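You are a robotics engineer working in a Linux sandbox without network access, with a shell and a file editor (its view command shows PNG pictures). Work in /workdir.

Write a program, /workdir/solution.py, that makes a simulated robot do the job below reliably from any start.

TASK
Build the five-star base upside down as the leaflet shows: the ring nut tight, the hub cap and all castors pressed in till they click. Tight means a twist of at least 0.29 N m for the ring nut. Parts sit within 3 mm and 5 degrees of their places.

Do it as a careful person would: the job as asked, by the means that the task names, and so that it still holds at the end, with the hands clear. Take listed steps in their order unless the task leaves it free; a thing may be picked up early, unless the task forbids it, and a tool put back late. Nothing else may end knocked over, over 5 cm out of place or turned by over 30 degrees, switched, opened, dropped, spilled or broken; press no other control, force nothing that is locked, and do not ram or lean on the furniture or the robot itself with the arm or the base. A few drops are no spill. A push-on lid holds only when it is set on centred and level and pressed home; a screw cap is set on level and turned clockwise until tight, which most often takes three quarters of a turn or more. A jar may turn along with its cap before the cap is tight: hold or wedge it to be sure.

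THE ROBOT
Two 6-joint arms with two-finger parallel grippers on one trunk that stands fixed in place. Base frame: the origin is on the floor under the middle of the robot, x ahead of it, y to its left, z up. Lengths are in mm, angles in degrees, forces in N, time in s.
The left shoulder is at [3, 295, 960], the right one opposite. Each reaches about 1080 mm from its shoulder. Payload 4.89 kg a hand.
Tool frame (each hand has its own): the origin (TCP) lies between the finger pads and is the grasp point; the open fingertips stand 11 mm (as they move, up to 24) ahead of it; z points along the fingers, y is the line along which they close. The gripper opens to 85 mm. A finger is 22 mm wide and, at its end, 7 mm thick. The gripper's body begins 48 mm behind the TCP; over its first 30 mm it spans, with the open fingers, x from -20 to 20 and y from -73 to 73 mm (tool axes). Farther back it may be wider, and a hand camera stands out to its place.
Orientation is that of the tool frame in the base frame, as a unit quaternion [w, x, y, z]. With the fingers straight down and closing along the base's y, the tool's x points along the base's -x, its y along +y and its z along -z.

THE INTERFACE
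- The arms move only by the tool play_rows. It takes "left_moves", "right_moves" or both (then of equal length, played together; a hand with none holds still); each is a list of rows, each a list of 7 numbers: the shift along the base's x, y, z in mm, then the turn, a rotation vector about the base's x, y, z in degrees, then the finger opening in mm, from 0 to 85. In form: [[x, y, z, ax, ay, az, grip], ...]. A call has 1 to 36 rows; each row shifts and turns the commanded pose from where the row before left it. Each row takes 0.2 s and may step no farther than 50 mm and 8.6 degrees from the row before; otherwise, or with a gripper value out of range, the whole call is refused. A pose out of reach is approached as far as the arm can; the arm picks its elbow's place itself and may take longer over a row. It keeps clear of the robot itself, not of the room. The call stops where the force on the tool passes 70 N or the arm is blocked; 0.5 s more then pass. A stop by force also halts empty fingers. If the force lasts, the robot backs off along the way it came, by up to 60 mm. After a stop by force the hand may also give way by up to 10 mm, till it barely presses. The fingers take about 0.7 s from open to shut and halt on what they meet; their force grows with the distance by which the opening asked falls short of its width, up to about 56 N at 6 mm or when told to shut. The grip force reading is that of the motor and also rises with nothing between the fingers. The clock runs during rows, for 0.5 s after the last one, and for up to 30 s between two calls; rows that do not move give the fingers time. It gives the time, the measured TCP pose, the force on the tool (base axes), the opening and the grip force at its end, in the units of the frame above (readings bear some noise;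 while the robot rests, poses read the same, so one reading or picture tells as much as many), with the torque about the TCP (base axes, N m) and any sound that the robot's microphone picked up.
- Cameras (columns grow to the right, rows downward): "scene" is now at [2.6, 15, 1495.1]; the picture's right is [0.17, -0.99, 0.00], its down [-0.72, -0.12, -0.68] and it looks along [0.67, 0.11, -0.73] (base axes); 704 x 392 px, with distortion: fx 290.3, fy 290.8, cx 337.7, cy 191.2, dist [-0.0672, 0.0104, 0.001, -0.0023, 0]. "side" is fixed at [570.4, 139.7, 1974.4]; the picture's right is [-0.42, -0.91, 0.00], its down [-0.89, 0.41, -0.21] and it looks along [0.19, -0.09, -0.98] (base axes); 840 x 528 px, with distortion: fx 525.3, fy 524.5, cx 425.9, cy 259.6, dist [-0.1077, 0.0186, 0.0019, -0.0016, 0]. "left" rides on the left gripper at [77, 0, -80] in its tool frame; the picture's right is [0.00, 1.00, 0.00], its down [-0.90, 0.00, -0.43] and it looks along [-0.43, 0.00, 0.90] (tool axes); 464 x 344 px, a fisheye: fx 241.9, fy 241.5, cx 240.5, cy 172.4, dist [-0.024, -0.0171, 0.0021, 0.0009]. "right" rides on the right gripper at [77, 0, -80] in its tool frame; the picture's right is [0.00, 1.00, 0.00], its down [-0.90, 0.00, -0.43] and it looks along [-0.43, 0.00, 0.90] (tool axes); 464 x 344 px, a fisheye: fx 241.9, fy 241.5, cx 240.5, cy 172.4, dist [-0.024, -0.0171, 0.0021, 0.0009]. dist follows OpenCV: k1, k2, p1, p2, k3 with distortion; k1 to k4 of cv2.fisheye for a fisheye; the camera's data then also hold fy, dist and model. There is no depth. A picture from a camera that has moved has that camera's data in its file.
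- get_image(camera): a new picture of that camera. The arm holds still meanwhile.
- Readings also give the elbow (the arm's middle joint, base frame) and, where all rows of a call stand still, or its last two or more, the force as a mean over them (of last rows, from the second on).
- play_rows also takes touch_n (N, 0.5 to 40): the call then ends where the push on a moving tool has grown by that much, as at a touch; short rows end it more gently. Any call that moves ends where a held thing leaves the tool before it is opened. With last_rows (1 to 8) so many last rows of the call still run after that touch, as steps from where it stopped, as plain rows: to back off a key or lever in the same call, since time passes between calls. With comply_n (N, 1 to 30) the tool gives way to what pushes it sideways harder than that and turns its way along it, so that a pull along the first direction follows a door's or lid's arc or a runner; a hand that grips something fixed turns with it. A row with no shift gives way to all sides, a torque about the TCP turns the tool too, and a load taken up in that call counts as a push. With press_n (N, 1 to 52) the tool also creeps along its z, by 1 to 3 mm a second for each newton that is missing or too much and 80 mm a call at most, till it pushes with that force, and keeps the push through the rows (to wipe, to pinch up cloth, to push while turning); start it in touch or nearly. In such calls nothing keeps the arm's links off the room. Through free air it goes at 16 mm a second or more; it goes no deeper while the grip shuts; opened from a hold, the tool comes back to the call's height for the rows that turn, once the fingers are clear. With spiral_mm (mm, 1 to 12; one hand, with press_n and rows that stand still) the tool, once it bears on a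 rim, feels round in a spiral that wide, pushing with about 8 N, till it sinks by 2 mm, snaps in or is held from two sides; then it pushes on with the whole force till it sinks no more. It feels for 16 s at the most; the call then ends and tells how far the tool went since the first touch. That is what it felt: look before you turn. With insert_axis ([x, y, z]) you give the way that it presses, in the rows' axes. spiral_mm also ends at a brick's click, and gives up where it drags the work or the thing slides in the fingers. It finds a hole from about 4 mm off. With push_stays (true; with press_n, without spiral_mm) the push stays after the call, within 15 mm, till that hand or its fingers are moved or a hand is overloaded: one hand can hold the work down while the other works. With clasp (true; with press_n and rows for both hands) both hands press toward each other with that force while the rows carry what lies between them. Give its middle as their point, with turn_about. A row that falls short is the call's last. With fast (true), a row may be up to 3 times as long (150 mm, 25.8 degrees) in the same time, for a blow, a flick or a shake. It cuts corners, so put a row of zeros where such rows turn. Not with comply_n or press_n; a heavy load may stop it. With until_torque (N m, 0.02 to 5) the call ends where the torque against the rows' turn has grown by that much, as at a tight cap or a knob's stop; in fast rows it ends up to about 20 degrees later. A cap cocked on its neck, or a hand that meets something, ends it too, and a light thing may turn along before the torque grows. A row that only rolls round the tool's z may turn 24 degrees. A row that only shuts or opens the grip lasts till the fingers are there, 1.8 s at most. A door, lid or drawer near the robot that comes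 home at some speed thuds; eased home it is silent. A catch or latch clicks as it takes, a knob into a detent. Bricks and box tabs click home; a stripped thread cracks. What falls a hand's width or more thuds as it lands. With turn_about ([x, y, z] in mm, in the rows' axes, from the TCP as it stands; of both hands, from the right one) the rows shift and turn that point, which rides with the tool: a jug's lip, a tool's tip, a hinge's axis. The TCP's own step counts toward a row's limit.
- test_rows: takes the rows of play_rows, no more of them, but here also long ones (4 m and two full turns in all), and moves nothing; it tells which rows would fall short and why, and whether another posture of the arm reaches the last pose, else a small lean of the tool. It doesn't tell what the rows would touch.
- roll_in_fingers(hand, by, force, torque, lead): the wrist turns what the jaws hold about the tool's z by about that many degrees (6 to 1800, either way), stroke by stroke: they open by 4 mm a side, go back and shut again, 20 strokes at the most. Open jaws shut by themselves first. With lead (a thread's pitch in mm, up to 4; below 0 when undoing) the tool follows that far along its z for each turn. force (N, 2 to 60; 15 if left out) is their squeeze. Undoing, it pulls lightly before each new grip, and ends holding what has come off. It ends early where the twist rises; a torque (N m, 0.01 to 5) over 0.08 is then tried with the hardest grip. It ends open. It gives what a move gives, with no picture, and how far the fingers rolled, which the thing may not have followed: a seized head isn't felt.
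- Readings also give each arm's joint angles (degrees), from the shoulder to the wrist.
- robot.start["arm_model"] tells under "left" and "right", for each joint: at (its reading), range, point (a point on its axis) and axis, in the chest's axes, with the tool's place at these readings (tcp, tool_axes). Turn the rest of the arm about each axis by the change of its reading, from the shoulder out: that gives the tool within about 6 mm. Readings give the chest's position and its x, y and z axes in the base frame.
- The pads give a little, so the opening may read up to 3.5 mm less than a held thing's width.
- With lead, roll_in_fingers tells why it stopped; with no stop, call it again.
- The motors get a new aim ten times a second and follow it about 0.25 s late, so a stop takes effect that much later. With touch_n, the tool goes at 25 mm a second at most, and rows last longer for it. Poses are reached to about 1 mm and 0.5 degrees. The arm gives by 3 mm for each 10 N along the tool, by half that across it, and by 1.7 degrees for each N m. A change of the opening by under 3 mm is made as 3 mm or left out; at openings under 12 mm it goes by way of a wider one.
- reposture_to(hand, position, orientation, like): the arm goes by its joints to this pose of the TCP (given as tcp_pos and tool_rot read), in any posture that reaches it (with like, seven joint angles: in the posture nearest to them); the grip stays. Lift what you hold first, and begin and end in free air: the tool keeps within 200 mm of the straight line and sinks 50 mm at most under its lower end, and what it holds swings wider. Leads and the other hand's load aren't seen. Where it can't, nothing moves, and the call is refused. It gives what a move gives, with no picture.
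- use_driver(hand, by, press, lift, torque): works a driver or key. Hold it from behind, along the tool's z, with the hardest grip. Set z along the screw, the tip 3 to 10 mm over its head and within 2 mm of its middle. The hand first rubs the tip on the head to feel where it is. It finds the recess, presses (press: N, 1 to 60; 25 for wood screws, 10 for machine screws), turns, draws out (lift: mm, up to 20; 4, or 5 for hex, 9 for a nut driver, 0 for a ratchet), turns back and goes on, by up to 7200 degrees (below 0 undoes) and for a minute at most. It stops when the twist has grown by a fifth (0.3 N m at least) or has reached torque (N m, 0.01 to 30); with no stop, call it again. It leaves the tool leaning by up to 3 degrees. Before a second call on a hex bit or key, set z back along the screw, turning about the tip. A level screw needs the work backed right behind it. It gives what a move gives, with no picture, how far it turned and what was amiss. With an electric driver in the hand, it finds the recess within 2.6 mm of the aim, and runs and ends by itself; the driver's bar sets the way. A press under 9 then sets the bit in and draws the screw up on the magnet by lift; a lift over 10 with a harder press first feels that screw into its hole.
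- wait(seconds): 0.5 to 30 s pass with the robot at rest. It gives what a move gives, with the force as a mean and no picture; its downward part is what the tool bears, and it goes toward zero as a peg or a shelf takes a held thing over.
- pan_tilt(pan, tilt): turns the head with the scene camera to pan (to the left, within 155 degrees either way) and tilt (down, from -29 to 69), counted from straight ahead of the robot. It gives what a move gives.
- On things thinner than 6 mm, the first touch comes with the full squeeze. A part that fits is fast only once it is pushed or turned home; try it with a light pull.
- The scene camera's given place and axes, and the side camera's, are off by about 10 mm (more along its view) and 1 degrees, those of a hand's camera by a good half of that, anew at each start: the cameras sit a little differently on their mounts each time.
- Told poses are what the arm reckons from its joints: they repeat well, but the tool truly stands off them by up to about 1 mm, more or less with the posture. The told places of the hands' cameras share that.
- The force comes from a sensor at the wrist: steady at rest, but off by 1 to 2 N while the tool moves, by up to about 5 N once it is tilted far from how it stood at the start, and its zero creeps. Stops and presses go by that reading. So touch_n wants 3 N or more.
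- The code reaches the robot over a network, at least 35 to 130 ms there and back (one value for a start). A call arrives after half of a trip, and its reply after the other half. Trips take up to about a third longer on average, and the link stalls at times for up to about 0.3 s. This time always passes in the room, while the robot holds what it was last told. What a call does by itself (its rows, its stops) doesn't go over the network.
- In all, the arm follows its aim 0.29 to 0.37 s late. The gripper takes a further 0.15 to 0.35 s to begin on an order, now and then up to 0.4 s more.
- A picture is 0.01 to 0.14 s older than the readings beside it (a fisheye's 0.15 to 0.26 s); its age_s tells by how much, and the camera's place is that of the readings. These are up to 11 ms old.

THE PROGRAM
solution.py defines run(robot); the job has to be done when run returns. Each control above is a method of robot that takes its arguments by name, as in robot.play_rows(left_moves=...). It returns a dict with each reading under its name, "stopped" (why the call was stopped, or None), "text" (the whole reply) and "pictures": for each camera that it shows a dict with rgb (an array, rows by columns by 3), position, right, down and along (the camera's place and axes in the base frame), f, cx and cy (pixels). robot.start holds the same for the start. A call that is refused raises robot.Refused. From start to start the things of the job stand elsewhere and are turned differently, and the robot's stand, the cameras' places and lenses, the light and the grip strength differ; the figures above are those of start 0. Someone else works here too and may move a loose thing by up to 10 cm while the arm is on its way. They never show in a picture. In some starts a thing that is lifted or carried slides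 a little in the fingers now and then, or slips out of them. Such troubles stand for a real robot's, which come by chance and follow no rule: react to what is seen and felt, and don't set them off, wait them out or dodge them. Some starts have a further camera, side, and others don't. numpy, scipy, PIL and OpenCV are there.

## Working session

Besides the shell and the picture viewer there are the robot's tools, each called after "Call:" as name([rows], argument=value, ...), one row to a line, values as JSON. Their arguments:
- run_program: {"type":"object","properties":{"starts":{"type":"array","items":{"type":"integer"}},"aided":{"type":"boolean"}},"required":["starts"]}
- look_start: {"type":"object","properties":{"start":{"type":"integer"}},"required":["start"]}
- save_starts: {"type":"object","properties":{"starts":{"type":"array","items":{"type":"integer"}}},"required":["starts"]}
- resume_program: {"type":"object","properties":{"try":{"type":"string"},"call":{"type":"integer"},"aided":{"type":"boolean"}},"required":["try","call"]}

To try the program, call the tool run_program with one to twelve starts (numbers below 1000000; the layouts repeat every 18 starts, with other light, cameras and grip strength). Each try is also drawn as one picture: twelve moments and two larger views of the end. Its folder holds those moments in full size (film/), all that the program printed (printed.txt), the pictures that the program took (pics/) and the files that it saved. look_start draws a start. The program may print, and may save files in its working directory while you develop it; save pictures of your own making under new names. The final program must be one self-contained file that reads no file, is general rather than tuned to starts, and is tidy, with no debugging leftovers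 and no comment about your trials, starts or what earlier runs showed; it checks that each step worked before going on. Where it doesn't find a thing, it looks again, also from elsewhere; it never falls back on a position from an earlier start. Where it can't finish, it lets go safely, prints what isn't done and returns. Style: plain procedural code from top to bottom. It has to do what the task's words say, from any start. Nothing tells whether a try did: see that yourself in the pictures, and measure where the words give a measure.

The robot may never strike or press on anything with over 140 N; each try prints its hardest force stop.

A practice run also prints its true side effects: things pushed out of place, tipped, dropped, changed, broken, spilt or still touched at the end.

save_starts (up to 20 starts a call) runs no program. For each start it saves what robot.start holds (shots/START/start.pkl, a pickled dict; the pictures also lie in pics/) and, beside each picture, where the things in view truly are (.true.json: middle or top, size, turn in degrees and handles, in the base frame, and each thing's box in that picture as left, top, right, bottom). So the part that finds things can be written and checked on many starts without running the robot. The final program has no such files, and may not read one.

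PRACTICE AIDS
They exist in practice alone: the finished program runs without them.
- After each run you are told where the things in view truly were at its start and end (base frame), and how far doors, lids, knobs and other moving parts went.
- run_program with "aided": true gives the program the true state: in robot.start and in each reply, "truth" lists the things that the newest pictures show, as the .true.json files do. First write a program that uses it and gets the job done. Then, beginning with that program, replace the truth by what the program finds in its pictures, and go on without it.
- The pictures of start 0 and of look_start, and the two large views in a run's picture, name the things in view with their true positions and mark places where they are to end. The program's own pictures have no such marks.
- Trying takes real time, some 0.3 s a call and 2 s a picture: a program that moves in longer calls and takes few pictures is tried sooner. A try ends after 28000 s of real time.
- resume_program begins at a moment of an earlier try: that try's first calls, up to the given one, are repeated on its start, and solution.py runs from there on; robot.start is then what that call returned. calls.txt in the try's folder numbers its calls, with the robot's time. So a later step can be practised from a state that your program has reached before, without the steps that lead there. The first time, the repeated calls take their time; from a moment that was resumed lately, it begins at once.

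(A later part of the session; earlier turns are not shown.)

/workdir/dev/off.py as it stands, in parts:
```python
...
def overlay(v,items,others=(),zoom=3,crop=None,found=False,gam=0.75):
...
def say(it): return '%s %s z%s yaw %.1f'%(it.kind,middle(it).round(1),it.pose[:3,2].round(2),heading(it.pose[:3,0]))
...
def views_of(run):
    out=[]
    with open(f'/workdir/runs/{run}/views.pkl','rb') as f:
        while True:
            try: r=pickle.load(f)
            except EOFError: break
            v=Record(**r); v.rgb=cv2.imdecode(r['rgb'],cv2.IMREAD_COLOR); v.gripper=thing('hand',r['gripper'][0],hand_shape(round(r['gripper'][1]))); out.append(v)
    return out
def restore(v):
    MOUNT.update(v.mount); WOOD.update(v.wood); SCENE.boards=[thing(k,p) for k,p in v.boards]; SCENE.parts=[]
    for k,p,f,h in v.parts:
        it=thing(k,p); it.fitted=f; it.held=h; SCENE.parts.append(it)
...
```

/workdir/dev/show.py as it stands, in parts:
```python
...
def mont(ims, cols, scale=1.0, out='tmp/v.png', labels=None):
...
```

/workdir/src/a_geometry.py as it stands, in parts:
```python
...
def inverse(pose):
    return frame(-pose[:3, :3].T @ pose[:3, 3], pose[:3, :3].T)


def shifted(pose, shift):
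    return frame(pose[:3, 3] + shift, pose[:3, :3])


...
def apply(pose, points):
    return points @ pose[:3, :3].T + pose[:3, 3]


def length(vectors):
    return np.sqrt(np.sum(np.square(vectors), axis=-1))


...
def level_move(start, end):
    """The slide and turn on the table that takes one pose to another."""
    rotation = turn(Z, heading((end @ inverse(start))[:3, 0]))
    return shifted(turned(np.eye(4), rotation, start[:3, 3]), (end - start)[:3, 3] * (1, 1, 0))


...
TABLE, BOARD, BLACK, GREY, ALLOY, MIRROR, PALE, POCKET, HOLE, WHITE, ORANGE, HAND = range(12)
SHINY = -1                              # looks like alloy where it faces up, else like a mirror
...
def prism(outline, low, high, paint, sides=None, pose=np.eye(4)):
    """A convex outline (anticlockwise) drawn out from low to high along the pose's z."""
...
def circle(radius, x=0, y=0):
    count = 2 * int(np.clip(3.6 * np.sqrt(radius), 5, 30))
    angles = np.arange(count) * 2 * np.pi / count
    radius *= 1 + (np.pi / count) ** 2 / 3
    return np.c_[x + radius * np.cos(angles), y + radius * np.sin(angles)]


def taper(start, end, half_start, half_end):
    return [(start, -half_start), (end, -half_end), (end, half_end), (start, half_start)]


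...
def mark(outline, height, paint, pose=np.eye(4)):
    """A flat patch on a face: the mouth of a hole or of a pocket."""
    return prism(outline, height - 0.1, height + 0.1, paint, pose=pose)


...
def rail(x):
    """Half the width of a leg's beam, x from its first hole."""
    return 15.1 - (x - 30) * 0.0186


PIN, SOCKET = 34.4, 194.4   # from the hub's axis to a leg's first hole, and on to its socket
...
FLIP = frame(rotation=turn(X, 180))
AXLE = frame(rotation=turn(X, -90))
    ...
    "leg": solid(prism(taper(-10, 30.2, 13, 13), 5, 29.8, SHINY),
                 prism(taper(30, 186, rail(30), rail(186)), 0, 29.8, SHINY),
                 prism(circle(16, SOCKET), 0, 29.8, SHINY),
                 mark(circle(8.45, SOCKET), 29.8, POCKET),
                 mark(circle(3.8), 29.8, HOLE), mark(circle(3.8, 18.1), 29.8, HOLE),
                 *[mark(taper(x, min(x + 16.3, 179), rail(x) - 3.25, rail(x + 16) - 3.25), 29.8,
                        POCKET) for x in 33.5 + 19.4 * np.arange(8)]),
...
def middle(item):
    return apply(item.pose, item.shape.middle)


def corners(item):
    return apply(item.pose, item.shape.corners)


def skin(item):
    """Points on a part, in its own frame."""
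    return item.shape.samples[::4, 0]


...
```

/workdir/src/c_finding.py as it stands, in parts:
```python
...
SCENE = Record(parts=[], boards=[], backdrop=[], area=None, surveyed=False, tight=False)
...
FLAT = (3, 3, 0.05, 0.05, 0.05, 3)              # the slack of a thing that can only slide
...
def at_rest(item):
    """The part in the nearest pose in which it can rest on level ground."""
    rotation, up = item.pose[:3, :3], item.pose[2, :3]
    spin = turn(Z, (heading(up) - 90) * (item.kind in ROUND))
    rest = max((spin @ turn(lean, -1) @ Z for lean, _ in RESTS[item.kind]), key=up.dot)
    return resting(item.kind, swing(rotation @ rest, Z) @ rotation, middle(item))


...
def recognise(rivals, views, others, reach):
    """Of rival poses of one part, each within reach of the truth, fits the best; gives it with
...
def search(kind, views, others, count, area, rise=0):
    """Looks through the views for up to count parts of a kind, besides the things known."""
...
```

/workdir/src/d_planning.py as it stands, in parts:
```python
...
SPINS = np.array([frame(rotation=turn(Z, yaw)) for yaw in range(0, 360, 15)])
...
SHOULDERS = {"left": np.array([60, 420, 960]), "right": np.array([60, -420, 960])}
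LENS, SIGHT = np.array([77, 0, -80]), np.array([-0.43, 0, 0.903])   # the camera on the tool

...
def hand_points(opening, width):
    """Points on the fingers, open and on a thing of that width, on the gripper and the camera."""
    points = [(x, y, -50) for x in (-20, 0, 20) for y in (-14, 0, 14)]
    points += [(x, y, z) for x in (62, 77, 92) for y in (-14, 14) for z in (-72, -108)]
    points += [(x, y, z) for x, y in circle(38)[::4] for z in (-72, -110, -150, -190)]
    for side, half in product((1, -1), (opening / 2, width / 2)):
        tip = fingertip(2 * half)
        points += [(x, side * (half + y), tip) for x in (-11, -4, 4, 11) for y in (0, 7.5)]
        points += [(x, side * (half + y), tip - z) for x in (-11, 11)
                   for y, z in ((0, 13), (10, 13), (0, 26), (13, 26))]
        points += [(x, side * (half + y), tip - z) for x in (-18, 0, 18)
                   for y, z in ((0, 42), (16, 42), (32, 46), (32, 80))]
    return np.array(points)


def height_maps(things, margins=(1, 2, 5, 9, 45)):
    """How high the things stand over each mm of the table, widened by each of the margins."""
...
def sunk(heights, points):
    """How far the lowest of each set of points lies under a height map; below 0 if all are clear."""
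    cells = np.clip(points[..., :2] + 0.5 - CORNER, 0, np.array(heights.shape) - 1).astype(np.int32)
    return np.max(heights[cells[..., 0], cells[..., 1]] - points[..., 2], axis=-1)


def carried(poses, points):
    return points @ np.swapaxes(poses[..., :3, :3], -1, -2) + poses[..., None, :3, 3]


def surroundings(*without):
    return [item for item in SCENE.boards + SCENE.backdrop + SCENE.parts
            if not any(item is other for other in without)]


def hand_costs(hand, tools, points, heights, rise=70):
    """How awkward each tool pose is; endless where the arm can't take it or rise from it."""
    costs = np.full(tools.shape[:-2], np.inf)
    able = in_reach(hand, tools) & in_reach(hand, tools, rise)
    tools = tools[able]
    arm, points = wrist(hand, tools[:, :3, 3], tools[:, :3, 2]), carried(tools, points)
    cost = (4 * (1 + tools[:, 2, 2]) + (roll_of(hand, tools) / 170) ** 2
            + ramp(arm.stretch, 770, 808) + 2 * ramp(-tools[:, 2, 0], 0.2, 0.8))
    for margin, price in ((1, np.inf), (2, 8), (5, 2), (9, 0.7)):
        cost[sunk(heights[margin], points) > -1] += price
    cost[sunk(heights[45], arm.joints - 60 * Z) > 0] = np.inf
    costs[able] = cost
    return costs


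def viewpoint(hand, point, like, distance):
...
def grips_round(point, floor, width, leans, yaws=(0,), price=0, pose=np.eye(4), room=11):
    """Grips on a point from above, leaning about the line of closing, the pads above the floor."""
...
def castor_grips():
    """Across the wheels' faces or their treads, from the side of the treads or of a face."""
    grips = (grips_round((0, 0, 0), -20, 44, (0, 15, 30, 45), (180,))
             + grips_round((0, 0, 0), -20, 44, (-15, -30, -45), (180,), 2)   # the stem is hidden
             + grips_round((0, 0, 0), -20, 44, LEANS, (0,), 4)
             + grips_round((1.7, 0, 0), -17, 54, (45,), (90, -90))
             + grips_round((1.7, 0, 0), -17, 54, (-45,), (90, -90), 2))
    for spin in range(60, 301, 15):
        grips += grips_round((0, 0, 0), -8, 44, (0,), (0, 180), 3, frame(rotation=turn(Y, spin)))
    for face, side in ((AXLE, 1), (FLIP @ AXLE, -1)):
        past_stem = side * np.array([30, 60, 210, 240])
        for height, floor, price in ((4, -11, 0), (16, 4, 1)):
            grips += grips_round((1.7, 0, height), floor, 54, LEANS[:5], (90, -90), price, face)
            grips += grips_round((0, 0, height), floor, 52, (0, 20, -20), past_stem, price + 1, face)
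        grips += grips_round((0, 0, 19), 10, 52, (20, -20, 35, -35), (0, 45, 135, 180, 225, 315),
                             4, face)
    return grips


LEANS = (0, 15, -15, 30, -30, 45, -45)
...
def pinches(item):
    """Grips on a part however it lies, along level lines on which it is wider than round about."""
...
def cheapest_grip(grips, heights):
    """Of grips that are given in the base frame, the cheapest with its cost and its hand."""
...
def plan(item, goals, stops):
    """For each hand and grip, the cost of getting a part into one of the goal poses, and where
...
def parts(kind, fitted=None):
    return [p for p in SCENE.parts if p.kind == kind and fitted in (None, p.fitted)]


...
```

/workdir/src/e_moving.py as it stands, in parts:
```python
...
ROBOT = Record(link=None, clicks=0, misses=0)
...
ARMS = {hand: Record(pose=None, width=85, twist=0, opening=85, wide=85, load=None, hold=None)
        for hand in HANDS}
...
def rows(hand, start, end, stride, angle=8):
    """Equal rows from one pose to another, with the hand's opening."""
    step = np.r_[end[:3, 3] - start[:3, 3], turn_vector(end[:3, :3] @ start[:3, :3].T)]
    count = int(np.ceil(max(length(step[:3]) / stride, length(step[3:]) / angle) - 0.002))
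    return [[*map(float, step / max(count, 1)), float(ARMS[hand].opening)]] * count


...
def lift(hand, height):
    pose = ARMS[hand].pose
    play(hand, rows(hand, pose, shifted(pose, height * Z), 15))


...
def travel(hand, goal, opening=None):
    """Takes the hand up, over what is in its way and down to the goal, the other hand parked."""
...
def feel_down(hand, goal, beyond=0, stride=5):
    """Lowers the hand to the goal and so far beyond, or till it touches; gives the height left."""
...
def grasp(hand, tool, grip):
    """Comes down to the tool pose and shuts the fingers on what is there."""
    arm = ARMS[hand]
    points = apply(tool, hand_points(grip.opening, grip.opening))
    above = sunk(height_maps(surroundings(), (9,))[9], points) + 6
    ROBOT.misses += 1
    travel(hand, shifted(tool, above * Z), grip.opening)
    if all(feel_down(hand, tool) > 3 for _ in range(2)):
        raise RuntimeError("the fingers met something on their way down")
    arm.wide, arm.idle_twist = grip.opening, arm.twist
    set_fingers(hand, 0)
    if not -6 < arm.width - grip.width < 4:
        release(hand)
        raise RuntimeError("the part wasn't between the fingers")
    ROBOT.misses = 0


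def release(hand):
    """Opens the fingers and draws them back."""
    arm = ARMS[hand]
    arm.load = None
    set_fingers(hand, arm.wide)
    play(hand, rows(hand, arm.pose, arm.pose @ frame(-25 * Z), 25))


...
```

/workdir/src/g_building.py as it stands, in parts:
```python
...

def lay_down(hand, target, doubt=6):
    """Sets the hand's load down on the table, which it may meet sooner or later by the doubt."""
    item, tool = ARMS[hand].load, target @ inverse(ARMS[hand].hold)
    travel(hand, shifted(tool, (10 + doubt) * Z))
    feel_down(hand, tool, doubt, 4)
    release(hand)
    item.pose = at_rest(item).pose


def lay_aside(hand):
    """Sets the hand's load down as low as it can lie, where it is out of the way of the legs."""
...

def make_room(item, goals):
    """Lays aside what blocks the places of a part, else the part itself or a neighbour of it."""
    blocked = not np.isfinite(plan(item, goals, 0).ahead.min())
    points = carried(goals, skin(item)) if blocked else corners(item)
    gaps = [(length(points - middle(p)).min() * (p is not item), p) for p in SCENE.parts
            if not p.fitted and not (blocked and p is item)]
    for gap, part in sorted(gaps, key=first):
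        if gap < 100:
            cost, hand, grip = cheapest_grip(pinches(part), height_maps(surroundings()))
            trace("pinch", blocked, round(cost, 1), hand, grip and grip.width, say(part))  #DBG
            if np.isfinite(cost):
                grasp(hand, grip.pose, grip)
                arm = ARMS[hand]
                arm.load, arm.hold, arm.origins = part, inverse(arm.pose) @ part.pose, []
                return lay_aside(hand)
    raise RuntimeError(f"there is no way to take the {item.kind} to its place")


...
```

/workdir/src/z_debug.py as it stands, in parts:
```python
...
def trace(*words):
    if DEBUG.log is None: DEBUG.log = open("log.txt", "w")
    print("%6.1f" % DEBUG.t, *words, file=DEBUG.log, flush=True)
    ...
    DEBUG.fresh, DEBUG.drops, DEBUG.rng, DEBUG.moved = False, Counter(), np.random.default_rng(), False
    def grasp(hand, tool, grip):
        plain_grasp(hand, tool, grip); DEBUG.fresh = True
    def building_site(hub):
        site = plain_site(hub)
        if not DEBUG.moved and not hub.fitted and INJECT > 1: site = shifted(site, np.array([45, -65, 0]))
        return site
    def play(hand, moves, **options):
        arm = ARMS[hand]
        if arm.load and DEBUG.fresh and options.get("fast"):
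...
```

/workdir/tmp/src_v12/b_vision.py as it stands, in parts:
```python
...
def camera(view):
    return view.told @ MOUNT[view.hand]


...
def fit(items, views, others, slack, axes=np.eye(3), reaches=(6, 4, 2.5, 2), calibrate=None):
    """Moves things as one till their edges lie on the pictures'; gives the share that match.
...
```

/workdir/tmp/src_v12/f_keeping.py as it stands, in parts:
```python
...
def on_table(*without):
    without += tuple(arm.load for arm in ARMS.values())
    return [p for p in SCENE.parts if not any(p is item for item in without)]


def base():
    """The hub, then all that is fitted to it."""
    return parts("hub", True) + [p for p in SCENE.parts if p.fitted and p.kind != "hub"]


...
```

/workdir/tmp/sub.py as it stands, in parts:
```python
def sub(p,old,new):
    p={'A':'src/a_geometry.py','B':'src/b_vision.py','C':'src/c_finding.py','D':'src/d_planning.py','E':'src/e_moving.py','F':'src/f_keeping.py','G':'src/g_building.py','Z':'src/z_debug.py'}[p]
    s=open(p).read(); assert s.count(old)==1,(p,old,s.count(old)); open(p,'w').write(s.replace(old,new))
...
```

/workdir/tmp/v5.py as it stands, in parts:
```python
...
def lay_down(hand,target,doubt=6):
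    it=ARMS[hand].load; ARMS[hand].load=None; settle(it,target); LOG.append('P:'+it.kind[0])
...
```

View /workdir/runs/013_start24/film/09_1496s.png

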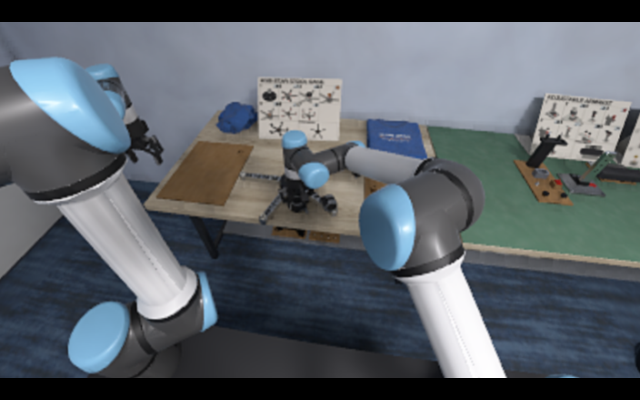

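```bash
cd /workdir; awk '$1>1085 && $1<1125' runs/013_start39/log.txt | grep -vE "check|search|stock|base" | grep -vE "\. [lr] [0-9]+ \[.* w 8[45]" | cut -c1-150; python3 - <<'E'
exec(open('dev/off.py').read())
V=views_of('013_start39')
L=[l.split() for l in open('runs/013_start39/log.txt') if ' view ' in l]
idx=[int(l[2]) for l in L if 1095<float(l[0])<1121][-2:]
ims=[]
for i in idx:
    restore(V[i]); ims.append(overlay(V[i],SCENE.parts,zoom=2))
print(idx,say(parts('hub')[0]))
mont(ims,2)
E
```

```text
1086.8    view 180 right
1086.8 choice left inf True 0 bush [621.2 228.6 753.6] z[ 0.  0. -1.] yaw 0.3
1101.7    view 181 left
1104.6    view 182 left
1104.6 inspect 0.52 bush [622.4 228.6 752. ] z[ 0.01 -0.   -1.  ] yaw 0.0 moved [ 1.   0.1 -1.6] [-0.3 -0.8 -0.3]
1107.9    view 183 left
1110.4    view 184 left
1110.4 choice left inf True 0 bush [621.4 228.9 753.6] z[-0. -0. -1.] yaw 0.1
1117.9    view 185 left
1120.7    view 186 left
1120.7 inspect 0.55 bush [621.4 229.  753.6] z[ 0. -0. -1.] yaw -0.4 moved [-0.1  0.1 -0. ] [ 0.  -0.  -0.5]
1120.7 choice left inf True 0 bush [621.4 229.  753.6] z[ 0. -0. -1.] yaw -0.4
1120.7 pinch False inf left 22 bush [621.4 229.  753.6] z[ 0. -0. -1.] yaw -0.4
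1120.7 MISHAP there is no way to take the bush to its place | fitting 1 bush(s)
[185, 186] hub [693.  255.5 776.4] z[ 0. -0.  1.] yaw 6.1
```

View /workdir/tmp/v.png

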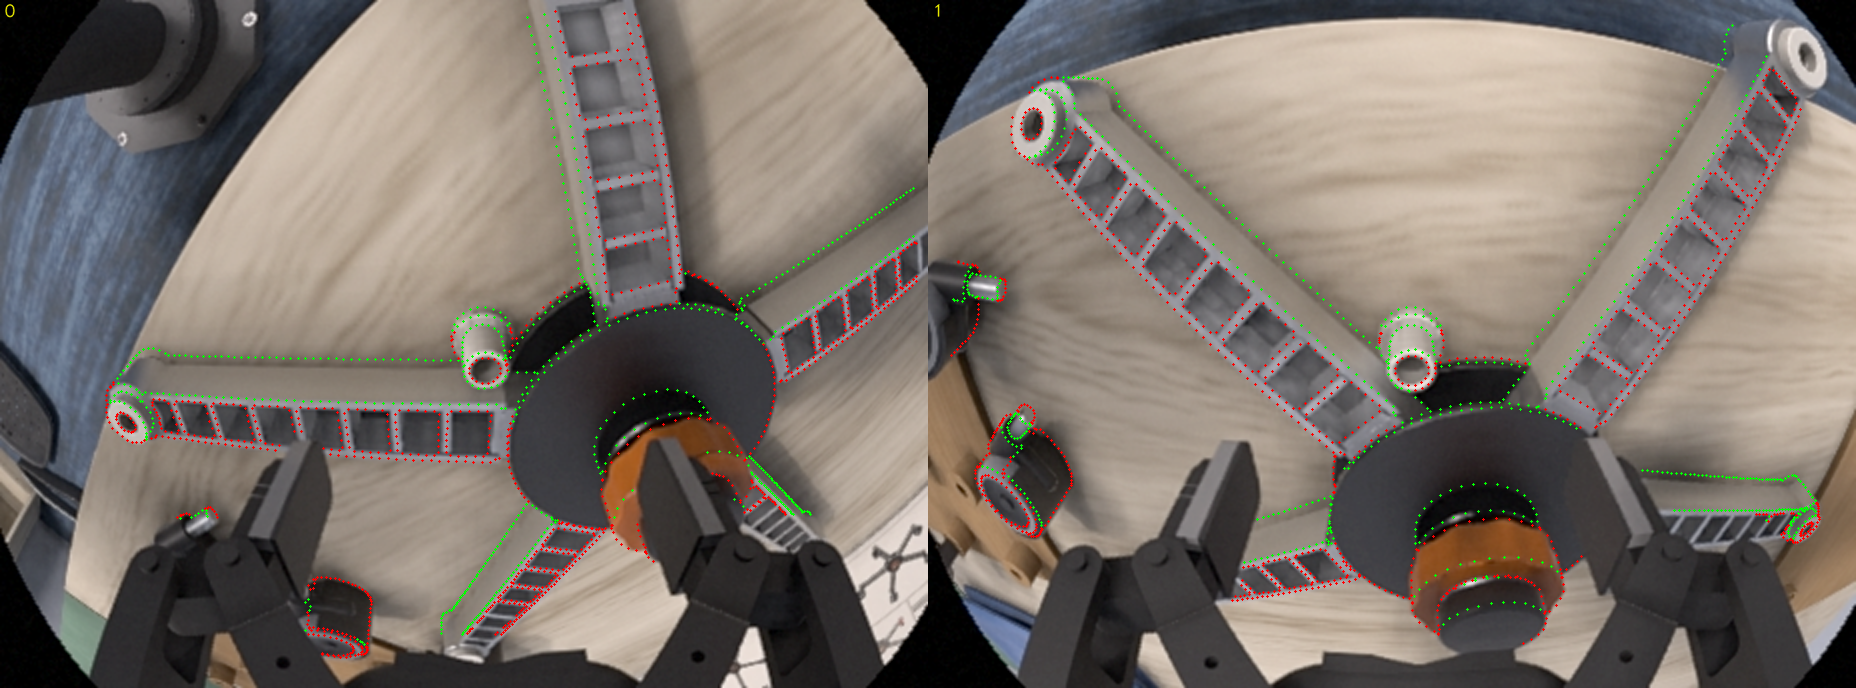

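```bash
cd /workdir; grep -h "slipped\|isn't where\|turned in" runs/01[0-2]*/log.txt | cut -c1-100; python3 - <<'E'
exec(open('dev/off.py').read())
V=views_of('013_start26')
restore(V[110]); leg=parts('leg',False)[0]
leg=at_rest(leg)
print(fit([leg],[V[i] for i in (107,108,109,110)],[],(5,5,0.01,0.01,0.01,3)),say(leg))
ims=[]
for i in (109,110):
    ims.append(overlay(V[i],[leg],[leg],zoom=3.2,crop=1000))
mont(ims,2)
E
```

```text
 188.9 MISHAP the leg slipped out of the fingers
 695.2 MISHAP the castor isn't where it was
 907.6 MISHAP the castor slipped out of the fingers
1031.3 MISHAP the castor has turned in the fingers
1241.2 MISHAP the castor has turned in the fingers
1491.4 MISHAP the base isn't where it was
 945.8 MISHAP the castor has turned in the fingers
1184.5 MISHAP the castor has turned in the fingers
1329.1 MISHAP the castor has turned in the fingers
1399.2 MISHAP the castor has turned in the fingers
1466.4 MISHAP the castor has turned in the fingers
    raise RuntimeError(f"the {item.kind} has turned in the fingers")
RuntimeError: the castor has turned in the fingers
 477.9 MISHAP the base isn't where it was
 674.9 MISHAP the base isn't where it was
 829.4 MISHAP the castor has turned in the fingers
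 972.7 MISHAP the castor has turned in the fingers
1064.6 MISHAP the castor has turned in the fingers
1211.0 MISHAP the castor has turned in the fingers
1286.2 MISHAP the castor has turned in the fingers
    raise RuntimeError(f"the {item.kind} has turned in the fingers")
RuntimeError: the castor has turned in the fingers
 417.1 MISHAP the base isn't where it was
 793.8 MISHAP the castor has turned in the fingers
 947.1 MISHAP the castor has turned in the fingers
1069.0 MISHAP the castor has turned in the fingers
1140.7 MISHAP the castor has turned in the fingers
1230.6 MISHAP the castor has turned in the fingers
1383.3 MISHAP the castor has turned in the fingers
    raise RuntimeError(f"the {item.kind} has turned in the fingers")
RuntimeError: the castor has turned in the fingers
 641.3 MISHAP the castor slipped out of the fingers
  91.1 MISHAP the hub slipped out of the fingers
 113.0 MISHAP the base isn't where it was
0.34714749873537076 leg [810.  356.6 754.9] z[ 0.  0. -1.] yaw -0.9
```

View /workdir/tmp/v.png

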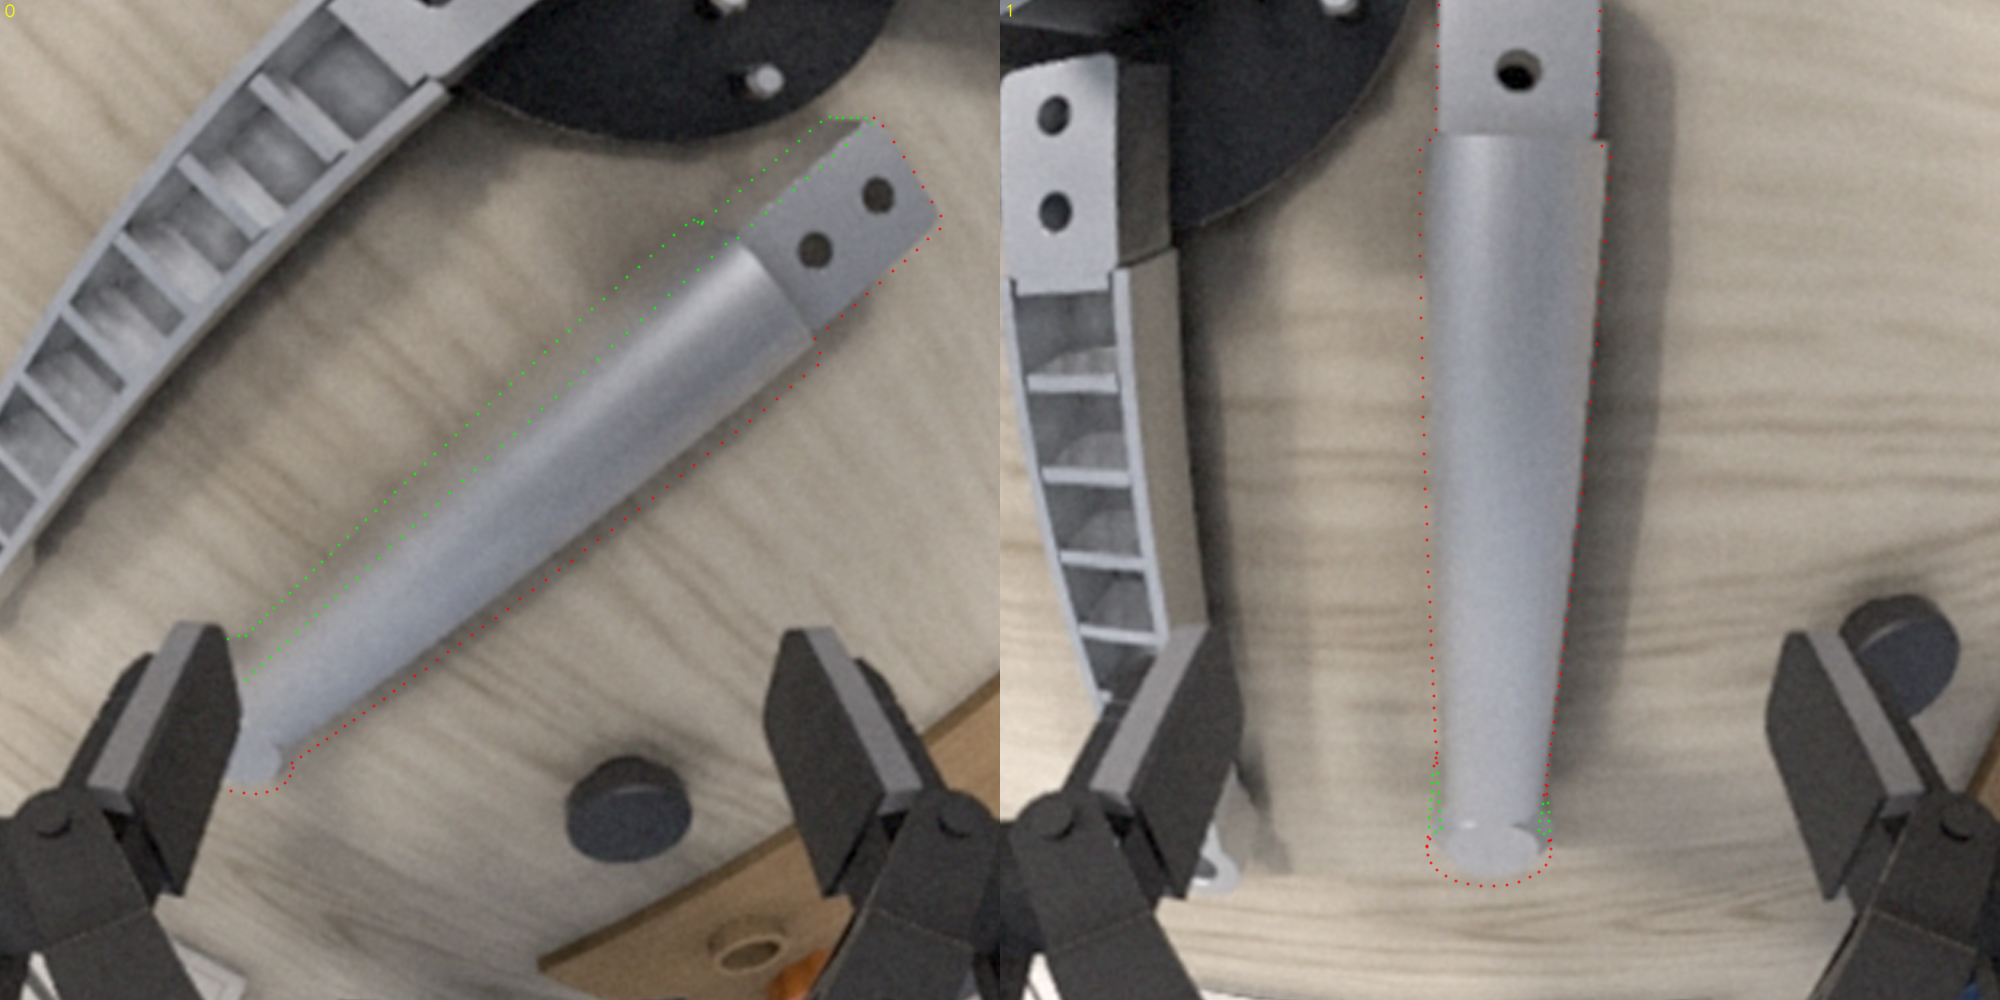

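```bash
cd /workdir; grep -n -A6 "touch_=15" runs/013*/log.txt | cut -c1-170 | head -40; cat tmp/sub.py; cat dev/build.py
```

```text
runs/013_start24/log.txt:113: 153.5    . l 16 touch_=15 [775.2 197.4 805.7] lean 0 roll -6 F [-0.3  0.2 -2.1] Mz 0.01 w 32.8  
runs/013_start24/log.txt-114- 155.7    . l 1 [774.7 196.7 807. ] lean 0 roll -6 F [-0.6 -0.2  0.1] Mz 0.01 w 45.2  
runs/013_start24/log.txt-115- 156.7    . l 1 [775.1 197.  831.2] lean 0 roll -6 F [-0.8  0.   0.2] Mz 0.01 w 45.2  
runs/013_start24/log.txt-116- 158.6    . l 6 [740.6 206.6 931.8] lean 0 roll -8 F [-0.8  0.2 -0.1] Mz 0.03 w 85.1  
runs/013_start24/log.txt-117- 158.6    view 32 left
runs/013_start24/log.txt-118- 158.6 base 0.88 11 moved [ 1.1 -1.5 -0. ] [  0.   -0.  -11.7]
runs/013_start24/log.txt-119- 161.2    . l 6 [775.2 195.4 838.9] lean 0 roll -2 F [-0.5  0.   0.2] Mz 0.03 w 45.2  
--
runs/013_start24/log.txt:122: 166.9    . l 6 touch_=15 [775.1 196.4 806.6] lean 0 roll 5 F [-1.9  0.1  0.3] Mz -0.17 w 32.8  
runs/013_start24/log.txt-123- 168.2    . l 1 [775.  196.5 806.6] lean 0 roll 6 F [-0.4 -0.3  0.1] Mz 0.0 w 45.2  
runs/013_start24/log.txt-124- 169.2    . l 1 [774.3 196.6 830.9] lean 0 roll 6 F [ 0.1  0.5 -0.4] Mz 0.01 w 45.2  
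runs/013_start24/log.txt-125- 171.1    . l 6 [740.4 196.  931.9] lean 0 roll 7 F [-0.1 -0.1 -0.2] Mz 0.01 w 85.1  
runs/013_start24/log.txt-126- 171.1    view 33 left
runs/013_start24/log.txt-127- 171.1 base 0.89 11 moved [ 0.   0.1 -0. ] [ 0.  -0.   2.4]
runs/013_start24/log.txt-128- 171.1 choice left 0.0 True 0 leg [737.8 481.4 763.9] z[ 0. -0.  1.] yaw -0.1
--
runs/013_start26/log.txt:165: 201.1    . l 17 touch_=15 [693.6 277.8 804. ] lean 0 roll -1 F [ 0.  -0.6 -1.1] Mz 0.01 w 34.3  
runs/013_start26/log.txt-166- 202.4    . l 1 [693.6 278.  806.2] lean 0 roll -1 F [ 0.5 -0.1 -0.4] Mz 0.0 w 44.8  
runs/013_start26/log.txt-167- 203.3    . l 1 [693.4 278.  831.1] lean 0 roll -1 F [ 0.1  0.  -0.3] Mz -0.01 w 44.8  
runs/013_start26/log.txt-168- 205.2    . l 6 [658.2 278.7 931.9] lean 0 roll 1 F [ 0.3 -0.4 -0.4] Mz 0.0 w 84.8  
runs/013_start26/log.txt-169- 205.2    view 42 left
runs/013_start26/log.txt-170- 205.2 base 0.88 11 moved [ 1.5  0.4 -0. ] [ 0.  -0.  -0.7]
runs/013_start26/log.txt-171- 205.2 choice left 0.0 True 0 leg [667.3 553.  763.9] z[ 0. -0.  1.] yaw 0.0
--
runs/013_start37/log.txt:79: 106.1    . l 15 touch_=15 [728.8 189.9 805.1] lean 0 roll 4 F [ 0.5 -0.5 -3.5] Mz 0.01 w 32.7  
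runs/013_start37/log.txt-80- 108.2    . l 1 [728.4 189.6 806. ] lean 0 roll 4 F [ 0.   0.  -0.6] Mz -0.02 w 45.2  
runs/013_start37/log.txt-81- 109.1    . l 1 [728.7 189.8 831. ] lean 0 roll 4 F [-0.3  0.2 -1.7] Mz 0.01 w 45.2  
runs/013_start37/log.txt-82- 111.0    . l 6 [693.6 189.6 930.8] lean 0 roll 8 F [ 0.4  0.5 -1. ] Mz -0.01 w 85.1  
runs/013_start37/log.txt-83- 111.0    view 20 left
runs/013_start37/log.txt-84- 111.0 base 0.87 11 moved [ 2.4  0.1 -0. ] [-0.  -0.   2.9]
runs/013_start37/log.txt-85- 111.0 choice left 0.0 True 0 leg [703.1 579.6 764. ] z[ 0. -0.  1.] yaw 0.0
--
runs/013_start39/log.txt:129: 173.3    . l 16 touch_=15 [690.9 256.4 805.1] lean 1 roll -9 F [-0.2 -1.1 -0.6] Mz -0.01 w 32.9  
runs/013_start39/log.txt-130- 175.7    . l 1 [690.9 256.4 806.3] lean 1 roll -9 F [-0.4 -0.5  0.9] Mz 0.0 w 45.5  
runs/013_start39/log.txt-131- 176.7    . l 1 [690.7 256.3 830.8] lean 1 roll -9 F [-0.6 -0.6 -0.6] Mz -0.01 w 45.5  
runs/013_start39/log.txt-132- 178.8    . l 6 [656.9 265.8 931.6] lean 0 roll -13 F [-0.3 -0.4  0.5] Mz -0.02 w 85.1  
runs/013_start39/log.txt-133- 178.8    view 30 left
runs/013_start39/log.txt-134- 178.8 base 0.89 11 moved [ 1.9 -0.5 -0. ] [-0. -0.  3.]
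runs/013_start39/log.txt-135- 178.8 choice left 0.0 True 0 leg [667.4 553.  764. ] z[-0. -0.  1.] yaw -0.0
def sub(p,old,new):
    p={'A':'src/a_geometry.py','B':'src/b_vision.py','C':'src/c_finding.py','D':'src/d_planning.py','E':'src/e_moving.py','F':'src/f_keeping.py','G':'src/g_building.py','Z':'src/z_debug.py'}[p]
    s=open(p).read(); assert s.count(old)==1,(p,old,s.count(old)); open(p,'w').write(s.replace(old,new))
def between(p,start,end,new):
    p={'A':'src/a_geometry.py','B':'src/b_vision.py','C':'src/c_finding.py','D':'src/d_planning.py','E':'src/e_moving.py','F':'src/f_keeping.py','G':'src/g_building.py','Z':'src/z_debug.py'}[p]
    s=open(p).read(); assert s.count(start)==1,(start,s.count(start)); i=s.index(start); j=s.index(end,i); open(p,'w').write(s[:i]+new+s[j:])
import glob,sys,re
final='final' in sys.argv
out=[]
for f in sorted(glob.glob('/workdir/src/*.py')):
    if final and 'z_debug' in f: continue
    s=open(f).read()
    if final: s=''.join(l for l in s.splitlines(True) if not l.rstrip().endswith('#DBG'))
    for a in sys.argv:
        if a.startswith('inject'): s=s.replace('INJECT = 0','INJECT = '+a[6:])
    out.append(s.strip('\n'))
open(sys.argv[-1] if sys.argv[-1].endswith('.py') and len(sys.argv)>1 else '/workdir/solution.py','w').write('\n\n\n'.join(out)+'\n')
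```

```bash
cd /workdir; rm -rf tmp/src_v13; cp -r src tmp/src_v13; python3 - <<'E'
exec(open('tmp/sub.py').read())
sub('A','''                 prism(taper(30, 186, rail(30), rail(186)), 0, 29.8, SHINY),
                 prism(circle(16, SOCKET), 0, 29.8, SHINY),
                 mark(circle(8.45, SOCKET), 29.8, POCKET),
                 mark(circle(3.8), 29.8, HOLE), mark(circle(3.8, 18.1), 29.8, HOLE),
''','''                 prism(taper(30, 186, rail(30), rail(186)), 6, 29.8, SHINY),
                 prism(taper(30, 186, 9, 7), 0, 6, SHINY),
                 prism(circle(16, SOCKET), 5, 29.8, SHINY), prism(circle(12, SOCKET), 0, 5, SHINY),
                 mark(circle(8.45, SOCKET), 29.8, POCKET),
                 *[mark(circle(3.8, x), height, HOLE, face)
                   for x in (0, 18.1) for height, face in ((29.8, np.eye(4)), (-5, FLIP))],
''')
E
cat > tmp/w1.py <<'E'
exec(open('dev/off.py').read())
V=views_of('013_start26')
for a,b in ((99,100),(101,102),(105,106),(107,108),(109,110),(111,112),(117,118),(95,96)):
    restore(V[b]); SCENE.area=np.array([[500,-500],[1100,900]]); leg=min(parts('leg',False),key=lambda l:length(middle(l)-camera(V[b])[:3,3]))
    m,s=recognise([leg],[V[a],V[b]],on_table(leg),16); print(a,round(m,2),say(s))
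restore(V[94]); old=parts('leg',False)
print([ (round(p.merit,2),say(p)) for p in search('leg',V[85:95],[p for p in SCENE.parts if p.fitted and not (p.kind=='leg' and middle(p)[0]<590 and middle(p)[1]<250) or p.kind!='leg'],2,SCENE.area)])
for run,idx in (('012_start20',range(18,60)),('012_start22',range(40,70))):
    V=views_of(run); out=[]
    for i in idx:
        restore(V[i]); L=parts('leg',True)
        if L:
            p=[l.pose for l in L]; sc=fit(base(),[V[i]],SCENE.parts,FLAT,reaches=(4,2)); out.append((sc,length((L[0].pose-p[0])[:3,3])))
    print(run,np.mean(out,0))
E
python3 tmp/w1.py; cp src/a_geometry.py tmp/a_new.py; cp tmp/src_v13/a_geometry.py src/; python3 tmp/w1.py; cp tmp/a_new.py src/a_geometry.py
```

```text
99 0.77 leg [733.5 457.8 752.9] z[ 0.01 -0.   -1.  ] yaw 22.0
101 0.8 leg [733.4 458.4 754.9] z[-0. -0. -1.] yaw 22.0
105 0.73 leg [809.2 356.6 752.8] z[-0.   -0.05 -1.  ] yaw -0.6
107 0.75 leg [809.6 356.8 754.9] z[ 0. -0. -1.] yaw -0.7
109 0.72 leg [809.3 357.  752.8] z[ 0.01 -0.02 -1.  ] yaw -0.7
111 0.72 leg [806.9 354.  752.7] z[ 0.    0.01 -1.  ] yaw -0.2
117 0.31 leg [806.7 361.6 761.4] z[-0.01 -1.   -0.06] yaw -0.6
95 0.88 leg [582.6 204.5 754.9] z[0. 0. 1.] yaw -146.4
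[(np.float64(0.82), 'leg [581.8 205.2 755. ] z[ 0. -0.  1.] yaw -146.5'), (np.float64(0.8), 'leg [733.4 458.5 754.9] z[ 0.  0. -1.] yaw 22.1')]
012_start20 [0.64 0.55]
012_start22 [0.59 0.42]
99 0.35 leg [733.3 456.6 746.7] z[ 0.01 -0.08 -1.  ] yaw 21.8
101 0.34 leg [735.4 456.9 744.6] z[ 0.05 -0.1  -0.99] yaw 22.0
105 0.27 leg [813.1 355.1 760.8] z[ 0.03  1.   -0.  ] yaw -1.5
107 0.41 leg [810.3 355.1 767.3] z[0.02 1.   0.01] yaw -1.4
109 0.39 leg [809.6 356.5 746.8] z[-0.01 -0.05 -1.  ] yaw -0.7
111 0.33 leg [806.6 353.8 747.3] z[-0.04 -0.01 -1.  ] yaw -0.2
117 0.23 leg [808.5 355.6 750.1] z[ 0.02  1.   -0.01] yaw -1.0
95 0.87 leg [582.6 204.5 754.9] z[0. 0. 1.] yaw -146.4
[(np.float64(0.8), 'leg [581.8 205.1 755. ] z[-0. -0.  1.] yaw -146.4'), (np.float64(0.42), 'leg [733.2 458.3 748.2] z[-0.04 -0.   -1.  ] yaw 22.1')]
012_start20 [0.62 0.54]
012_start22 [0.57 0.43]
```

```bash
cd /workdir; python3 - <<'E'
exec(open('tmp/sub.py').read())
sub('D','''    points += [(x, y, z) for x, y in circle(38)[::4] for z in (-72, -110, -150, -190)]
''','''    points += [(x, y, -72) for x, y in circle(38)[::3]]
    points += [(x, y, z) for x, y in circle(50)[::3] for z in (-100, -120, -145, -180)]
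''')
sub('D','''    cost[sunk(heights[45], arm.joints - 60 * Z) > 0] = np.inf
''','''    cost[sunk(heights[45], arm.joints - 60 * Z) > 0] = np.inf
    for miss in MISSES:
        cost += 10 * ((length((tools - miss)[:, :3, 3]) < 25) & (tools[:, :3, 2] @ miss[:3, 2] > 0.85)
                      & (abs(tools[:, :3, 1] @ miss[:3, 1]) > 0.95))
''')
sub('D','''LENS, SIGHT =''','''MISSES = []                                     # tool poses in which a grasp has failed
LENS, SIGHT =''')
sub('D','''        past_stem = side * np.array([30, 60, 210, 240])
        for height, floor, price in ((4, -11, 0), (16, 4, 1)):
            grips += grips_round((1.7, 0, height), floor, 54, LEANS[:5], (90, -90), price, face)
            grips += grips_round((0, 0, height), floor, 52, (0, 20, -20), past_stem, price + 1, face)
        grips += grips_round((0, 0, 19), 10, 52, (20, -20, 35, -35), (0, 45, 135, 180, 225, 315),
                             4, face)
''','''        for height, floor, price in ((4, -11, 0), (16, 4, 1)):
            grips += grips_round((1.7, 0, height), floor, 54, LEANS[:5], (90, -90), price, face)
        # At other yaws the yoke between the wheels stands out, so these take the upper wheel.
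        grips += grips_round((0, 0, 18), 9, 52, (0,), range(0, 360, 30), 2, face)
        grips += grips_round((0, 0, 19), 10, 52, (20, -20, 35, -35), (0, 45, 135, 180, 225, 315),
                             4, face)
''')
sub('D','''    for face, side in ((AXLE, 1), (FLIP @ AXLE, -1)):''','''    for face in (AXLE, FLIP @ AXLE):''')
sub('E','''def grasp(hand, tool, grip):
    """Comes down to the tool pose and shuts the fingers on what is there."""
    arm = ARMS[hand]
    points = apply(tool, hand_points(grip.opening, grip.opening))
    above = sunk(height_maps(surroundings(), (9,))[9], points) + 6
    ROBOT.misses += 1
    travel(hand, shifted(tool, above * Z), grip.opening)
''','''def hover(hand, tool, opening):
    """Takes the hand to just above all that lies round a tool pose."""
    points = apply(tool, hand_points(opening, opening))
    above = sunk(height_maps(surroundings(), (9,))[9], points) + 6
    travel(hand, shifted(tool, above * Z), opening)


def grasp(hand, tool, grip, leeway=4):
    """Comes down to the tool pose and shuts the fingers on what is there."""
    arm = ARMS[hand]
    ROBOT.misses += 1
    MISSES.append(tool)
    hover(hand, tool, grip.opening)
''')
sub('E','''    if not -6 < arm.width - grip.width < 4:
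        release(hand)
        raise RuntimeError("the part wasn't between the fingers")
    ROBOT.misses = 0
''','''    if arm.width < 8 or not -2 - leeway < arm.width - grip.width < leeway:
        release(hand)
        raise RuntimeError("the part wasn't between the fingers")
    ROBOT.misses = 0
    MISSES.pop()
''')
sub('G','def lay_down(hand, target, doubt=6):','def lay_down(hand, target, doubt=10):')
sub('G','''def make_room(item, goals):
    """Lays aside what blocks the places of a part, else the part itself or a neighbour of it."""
    blocked = not np.isfinite(plan(item, goals, 0).ahead.min())
    points = carried(goals, skin(item)) if blocked else corners(item)
    gaps = [(length(points - middle(p)).min() * (p is not item), p) for p in SCENE.parts
            if not p.fitted and not (blocked and p is item)]
    for gap, part in sorted(gaps, key=first):
        if gap < 100:
            cost, hand, grip = cheapest_grip(pinches(part), height_maps(surroundings()))
            trace("pinch", blocked, round(cost, 1), hand, grip and grip.width, say(part))  #DBG
            if np.isfinite(cost):
                grasp(hand, grip.pose, grip)
                arm = ARMS[hand]
                arm.load, arm.hold, arm.origins = part, inverse(arm.pose) @ part.pose, []
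                return lay_aside(hand)
    raise RuntimeError(f"there is no way to take the {item.kind} to its place")
''','''def pinch_away(item):
    """Takes a part wherever the fingers can and lays it aside; tells whether they can."""
    cost, hand, grip = cheapest_grip(pinches(item), height_maps(surroundings()))
    trace("pinch", round(cost, 1), hand, grip and grip.width, say(item))  #DBG
    if np.isfinite(cost):
        grasp(hand, grip.pose, grip, 9)
        arm = ARMS[hand]
        arm.load, arm.hold, arm.origins = item, inverse(arm.pose) @ item.pose, []
        lay_aside(hand)
    return np.isfinite(cost)


def drag_away(item):
    """Draws a part into the open with the fingertips on its top; tells whether they get there."""
    heights, points = height_maps(surroundings(item)), apply(item.pose, item.shape.samples[:, 0])
    tops = points[points[:, 2] > points[:, 2].max() - 1.5]
    grips = [grip for top in tops[::len(tops) // 20 + 1] for grip in grips_round(
        top, top[2], 4, (0, 20, -20), range(0, 360, 30), length(top - middle(item)) / 8, room=0)]
    cost, hand, grip = cheapest_grip(grips, heights)

    def crowding(shift):
        return (100 * (middle(item)[0] + shift[0] < SCENE.area[0, 0] + 40)
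                + sum(price * np.mean(sunk(heights[margin], points[:, None] + share * shift) > 3)
                      for (margin, price), share in product(((1, 9), (9, 1), (45, 1)), (0.2, 0.6, 1))))

    shift = min(SPINS[:, :3, 0] * 45, key=crowding)
    trace("drag", round(cost, 1), hand, shift, say(item))  #DBG
    if np.isfinite(cost):
        hover(hand, grip.pose, grip.opening)
        feel_down(hand, grip.pose, 5, 3)
        pose = ARMS[hand].pose
        pressed = shifted(pose, -1.5 * Z)
        play(hand, rows(hand, pose, pressed, 2) + rows(hand, pressed, shifted(pressed, shift), 5),
             touch_n=20)
        lift(hand, 30)
        item.pose = level_move(pose, ARMS[hand].pose) @ item.pose
    return np.isfinite(cost)


def make_room(item, goals):
    """Moves aside what blocks the places of a part, else the part itself or a neighbour of it."""
    blocked = not np.isfinite(plan(item, goals, 0).ahead.min())
    points = carried(goals, skin(item)) if blocked else corners(item)
    gaps = [(length(points - middle(p)).min() * (p is not item), p) for p in SCENE.parts
            if not p.fitted and not (blocked and p is item)]
    near = [part for gap, part in sorted(gaps, key=first) if gap < 100]
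    if not (any(map(pinch_away, near[:2])) or any(map(drag_away, near))):
        raise RuntimeError(f"there is no way to take the {item.kind} to its place")
''')
E
cat tmp/v5.py; cat tmp/t10.py | head -40
```

```text
# full planning loop for dropped parts
exec(open('dev/drops.py').read().split("if __name__")[0])
import collections
C=collections.Counter(); rng=np.random.default_rng(1); LOG=[]
def grasp(hand,tool,grip): a=ARMS[hand]; a.pose=tool; a.width=grip.width; a.wide=grip.opening
def settle(item,pose):
    item.pose=pose; end=drop(model(item,SCENE.boards+[p for p in SCENE.parts if p is not item]),shifted(pose,.5*Z),0*X,Record(normal=lambda *a:np.zeros(3)))
    item.pose=end if end is not None else pose
    if item.kind in ROUND or item.kind=='leg':
        r=at_rest(item)
        if length(corners(r)-corners(item)).max()<4: item.pose=r.pose
    if item.kind=='nut' and item.pose[2,2]<0: item.pose=resting('nut',np.eye(3),middle(item)).pose
def lay_down(hand,target,doubt=6):
    it=ARMS[hand].load; ARMS[hand].load=None; settle(it,target); LOG.append('P:'+it.kind[0])
for s in map(int,sys.argv[1:]):
    V=survey_views(s); find_furniture(V); cases=pickle.load(open(f'tmp/drops{s}.pkl','rb'))
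    for n,(kind,end,others) in enumerate(cases):
        if end is None: continue
        SCENE.parts=[]; LOG.clear()
        for k,p,f in others: it=thing(k,p); it.fitted=f; SCENE.parts.append(it)
        item=thing(kind,end); SCENE.parts.append(item); goals=np.concatenate(vacancies(kind))
        if kind=='nut' and end[2,2]<0: item.pose=end@frame(17.6*Z)@FLIP
        rest=at_rest(item); odd=length(corners(rest)-corners(item)).max()>4; first_pose=say(item)
        if not odd and kind!='castor': item.pose=rest.pose
        ok=False
        for step in range(7):
            c=handiest([item],goals)
            if not np.isfinite(c.cost):
                try: make_room(item,goals)
                except RuntimeError as e: LOG.append(str(e)); break
                continue
            LOG.append('%.0f'%c.cost)
            if c.direct: ok=True; break
            settle(item,c.target)
        C[kind,len(LOG) if ok else 'fail']+=1
        if not ok or len(LOG)>3: print(s,n,first_pose,LOG,'' if ok else 'FAIL '+say(item),flush=True)
for k in COUNTS: print(k,{w:C[k,w] for w in (1,2,3,4,5,6,7,'fail') if C[k,w]})
exec(open('dev/off.py').read())
ROT=float(os.environ.get('ROT',0))
for s in map(int,sys.argv[1:]):
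    V=survey_views(s); find_furniture(V)
    SCENE.parts=[thing(k,p) for k,p in pickle.load(open(f'tmp/parts{s}.pkl','rb'))]
    for p in SCENE.parts:
        r=at_rest(p)
        if p.kind!='castor' and length(corners(r)-corners(p)).max()<6: p.pose=r.pose
    t0=time.time(); hub=parts('hub')[0]; site=building_site(hub); out=['%d site %s %.0f (%.1fs)'%(s,(site[:2,3]-(SCENE.area[0,0],0)),heading(site[:3,0]),time.time()-t0)]
    c=handiest([hub],np.array([site@frame(rotation=r) for r in STAR])); hub.pose=site; hub.fitted=True; out.append('hub %s %.1f'%(c.hand[0],c.cost))
    for kind in ('leg','plate','nut','cap','bush','castor'):
        o=kind+':'; t0=time.time()
        if kind=='cap':
            for p in base(): p.pose=turned(p.pose,turn(Z,ROT*(-1)**s),hub.pose[:3,3].copy())
        for n in range(14):
            L=parts(kind,False)
            if not L: break
            c=handiest(L,np.concatenate(vacancies(kind)))
            if not np.isfinite(c.cost): o+=" STUCK"; break

            T=c.pose@c.grip.pose; T2=c.target@c.grip.pose
            o+=' %s%s%.0f(%d>%d)'%(c.hand[0],'' if c.direct else '*',c.cost,angle_between(T[:3,2],-Z)+.5,angle_between(T2[:3,2],-Z)+.5); c.item.pose=c.target; c.item.fitted=c.direct
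            if not c.direct: c.item.pose=at_rest(c.item).pose
        out.append(o+' [%.0fs]'%(time.time()-t0))
    print('\n   '.join([' '.join(out[:2])+' '+out[2],' '.join(out[3:6]),*out[6:]]),flush=True)
```

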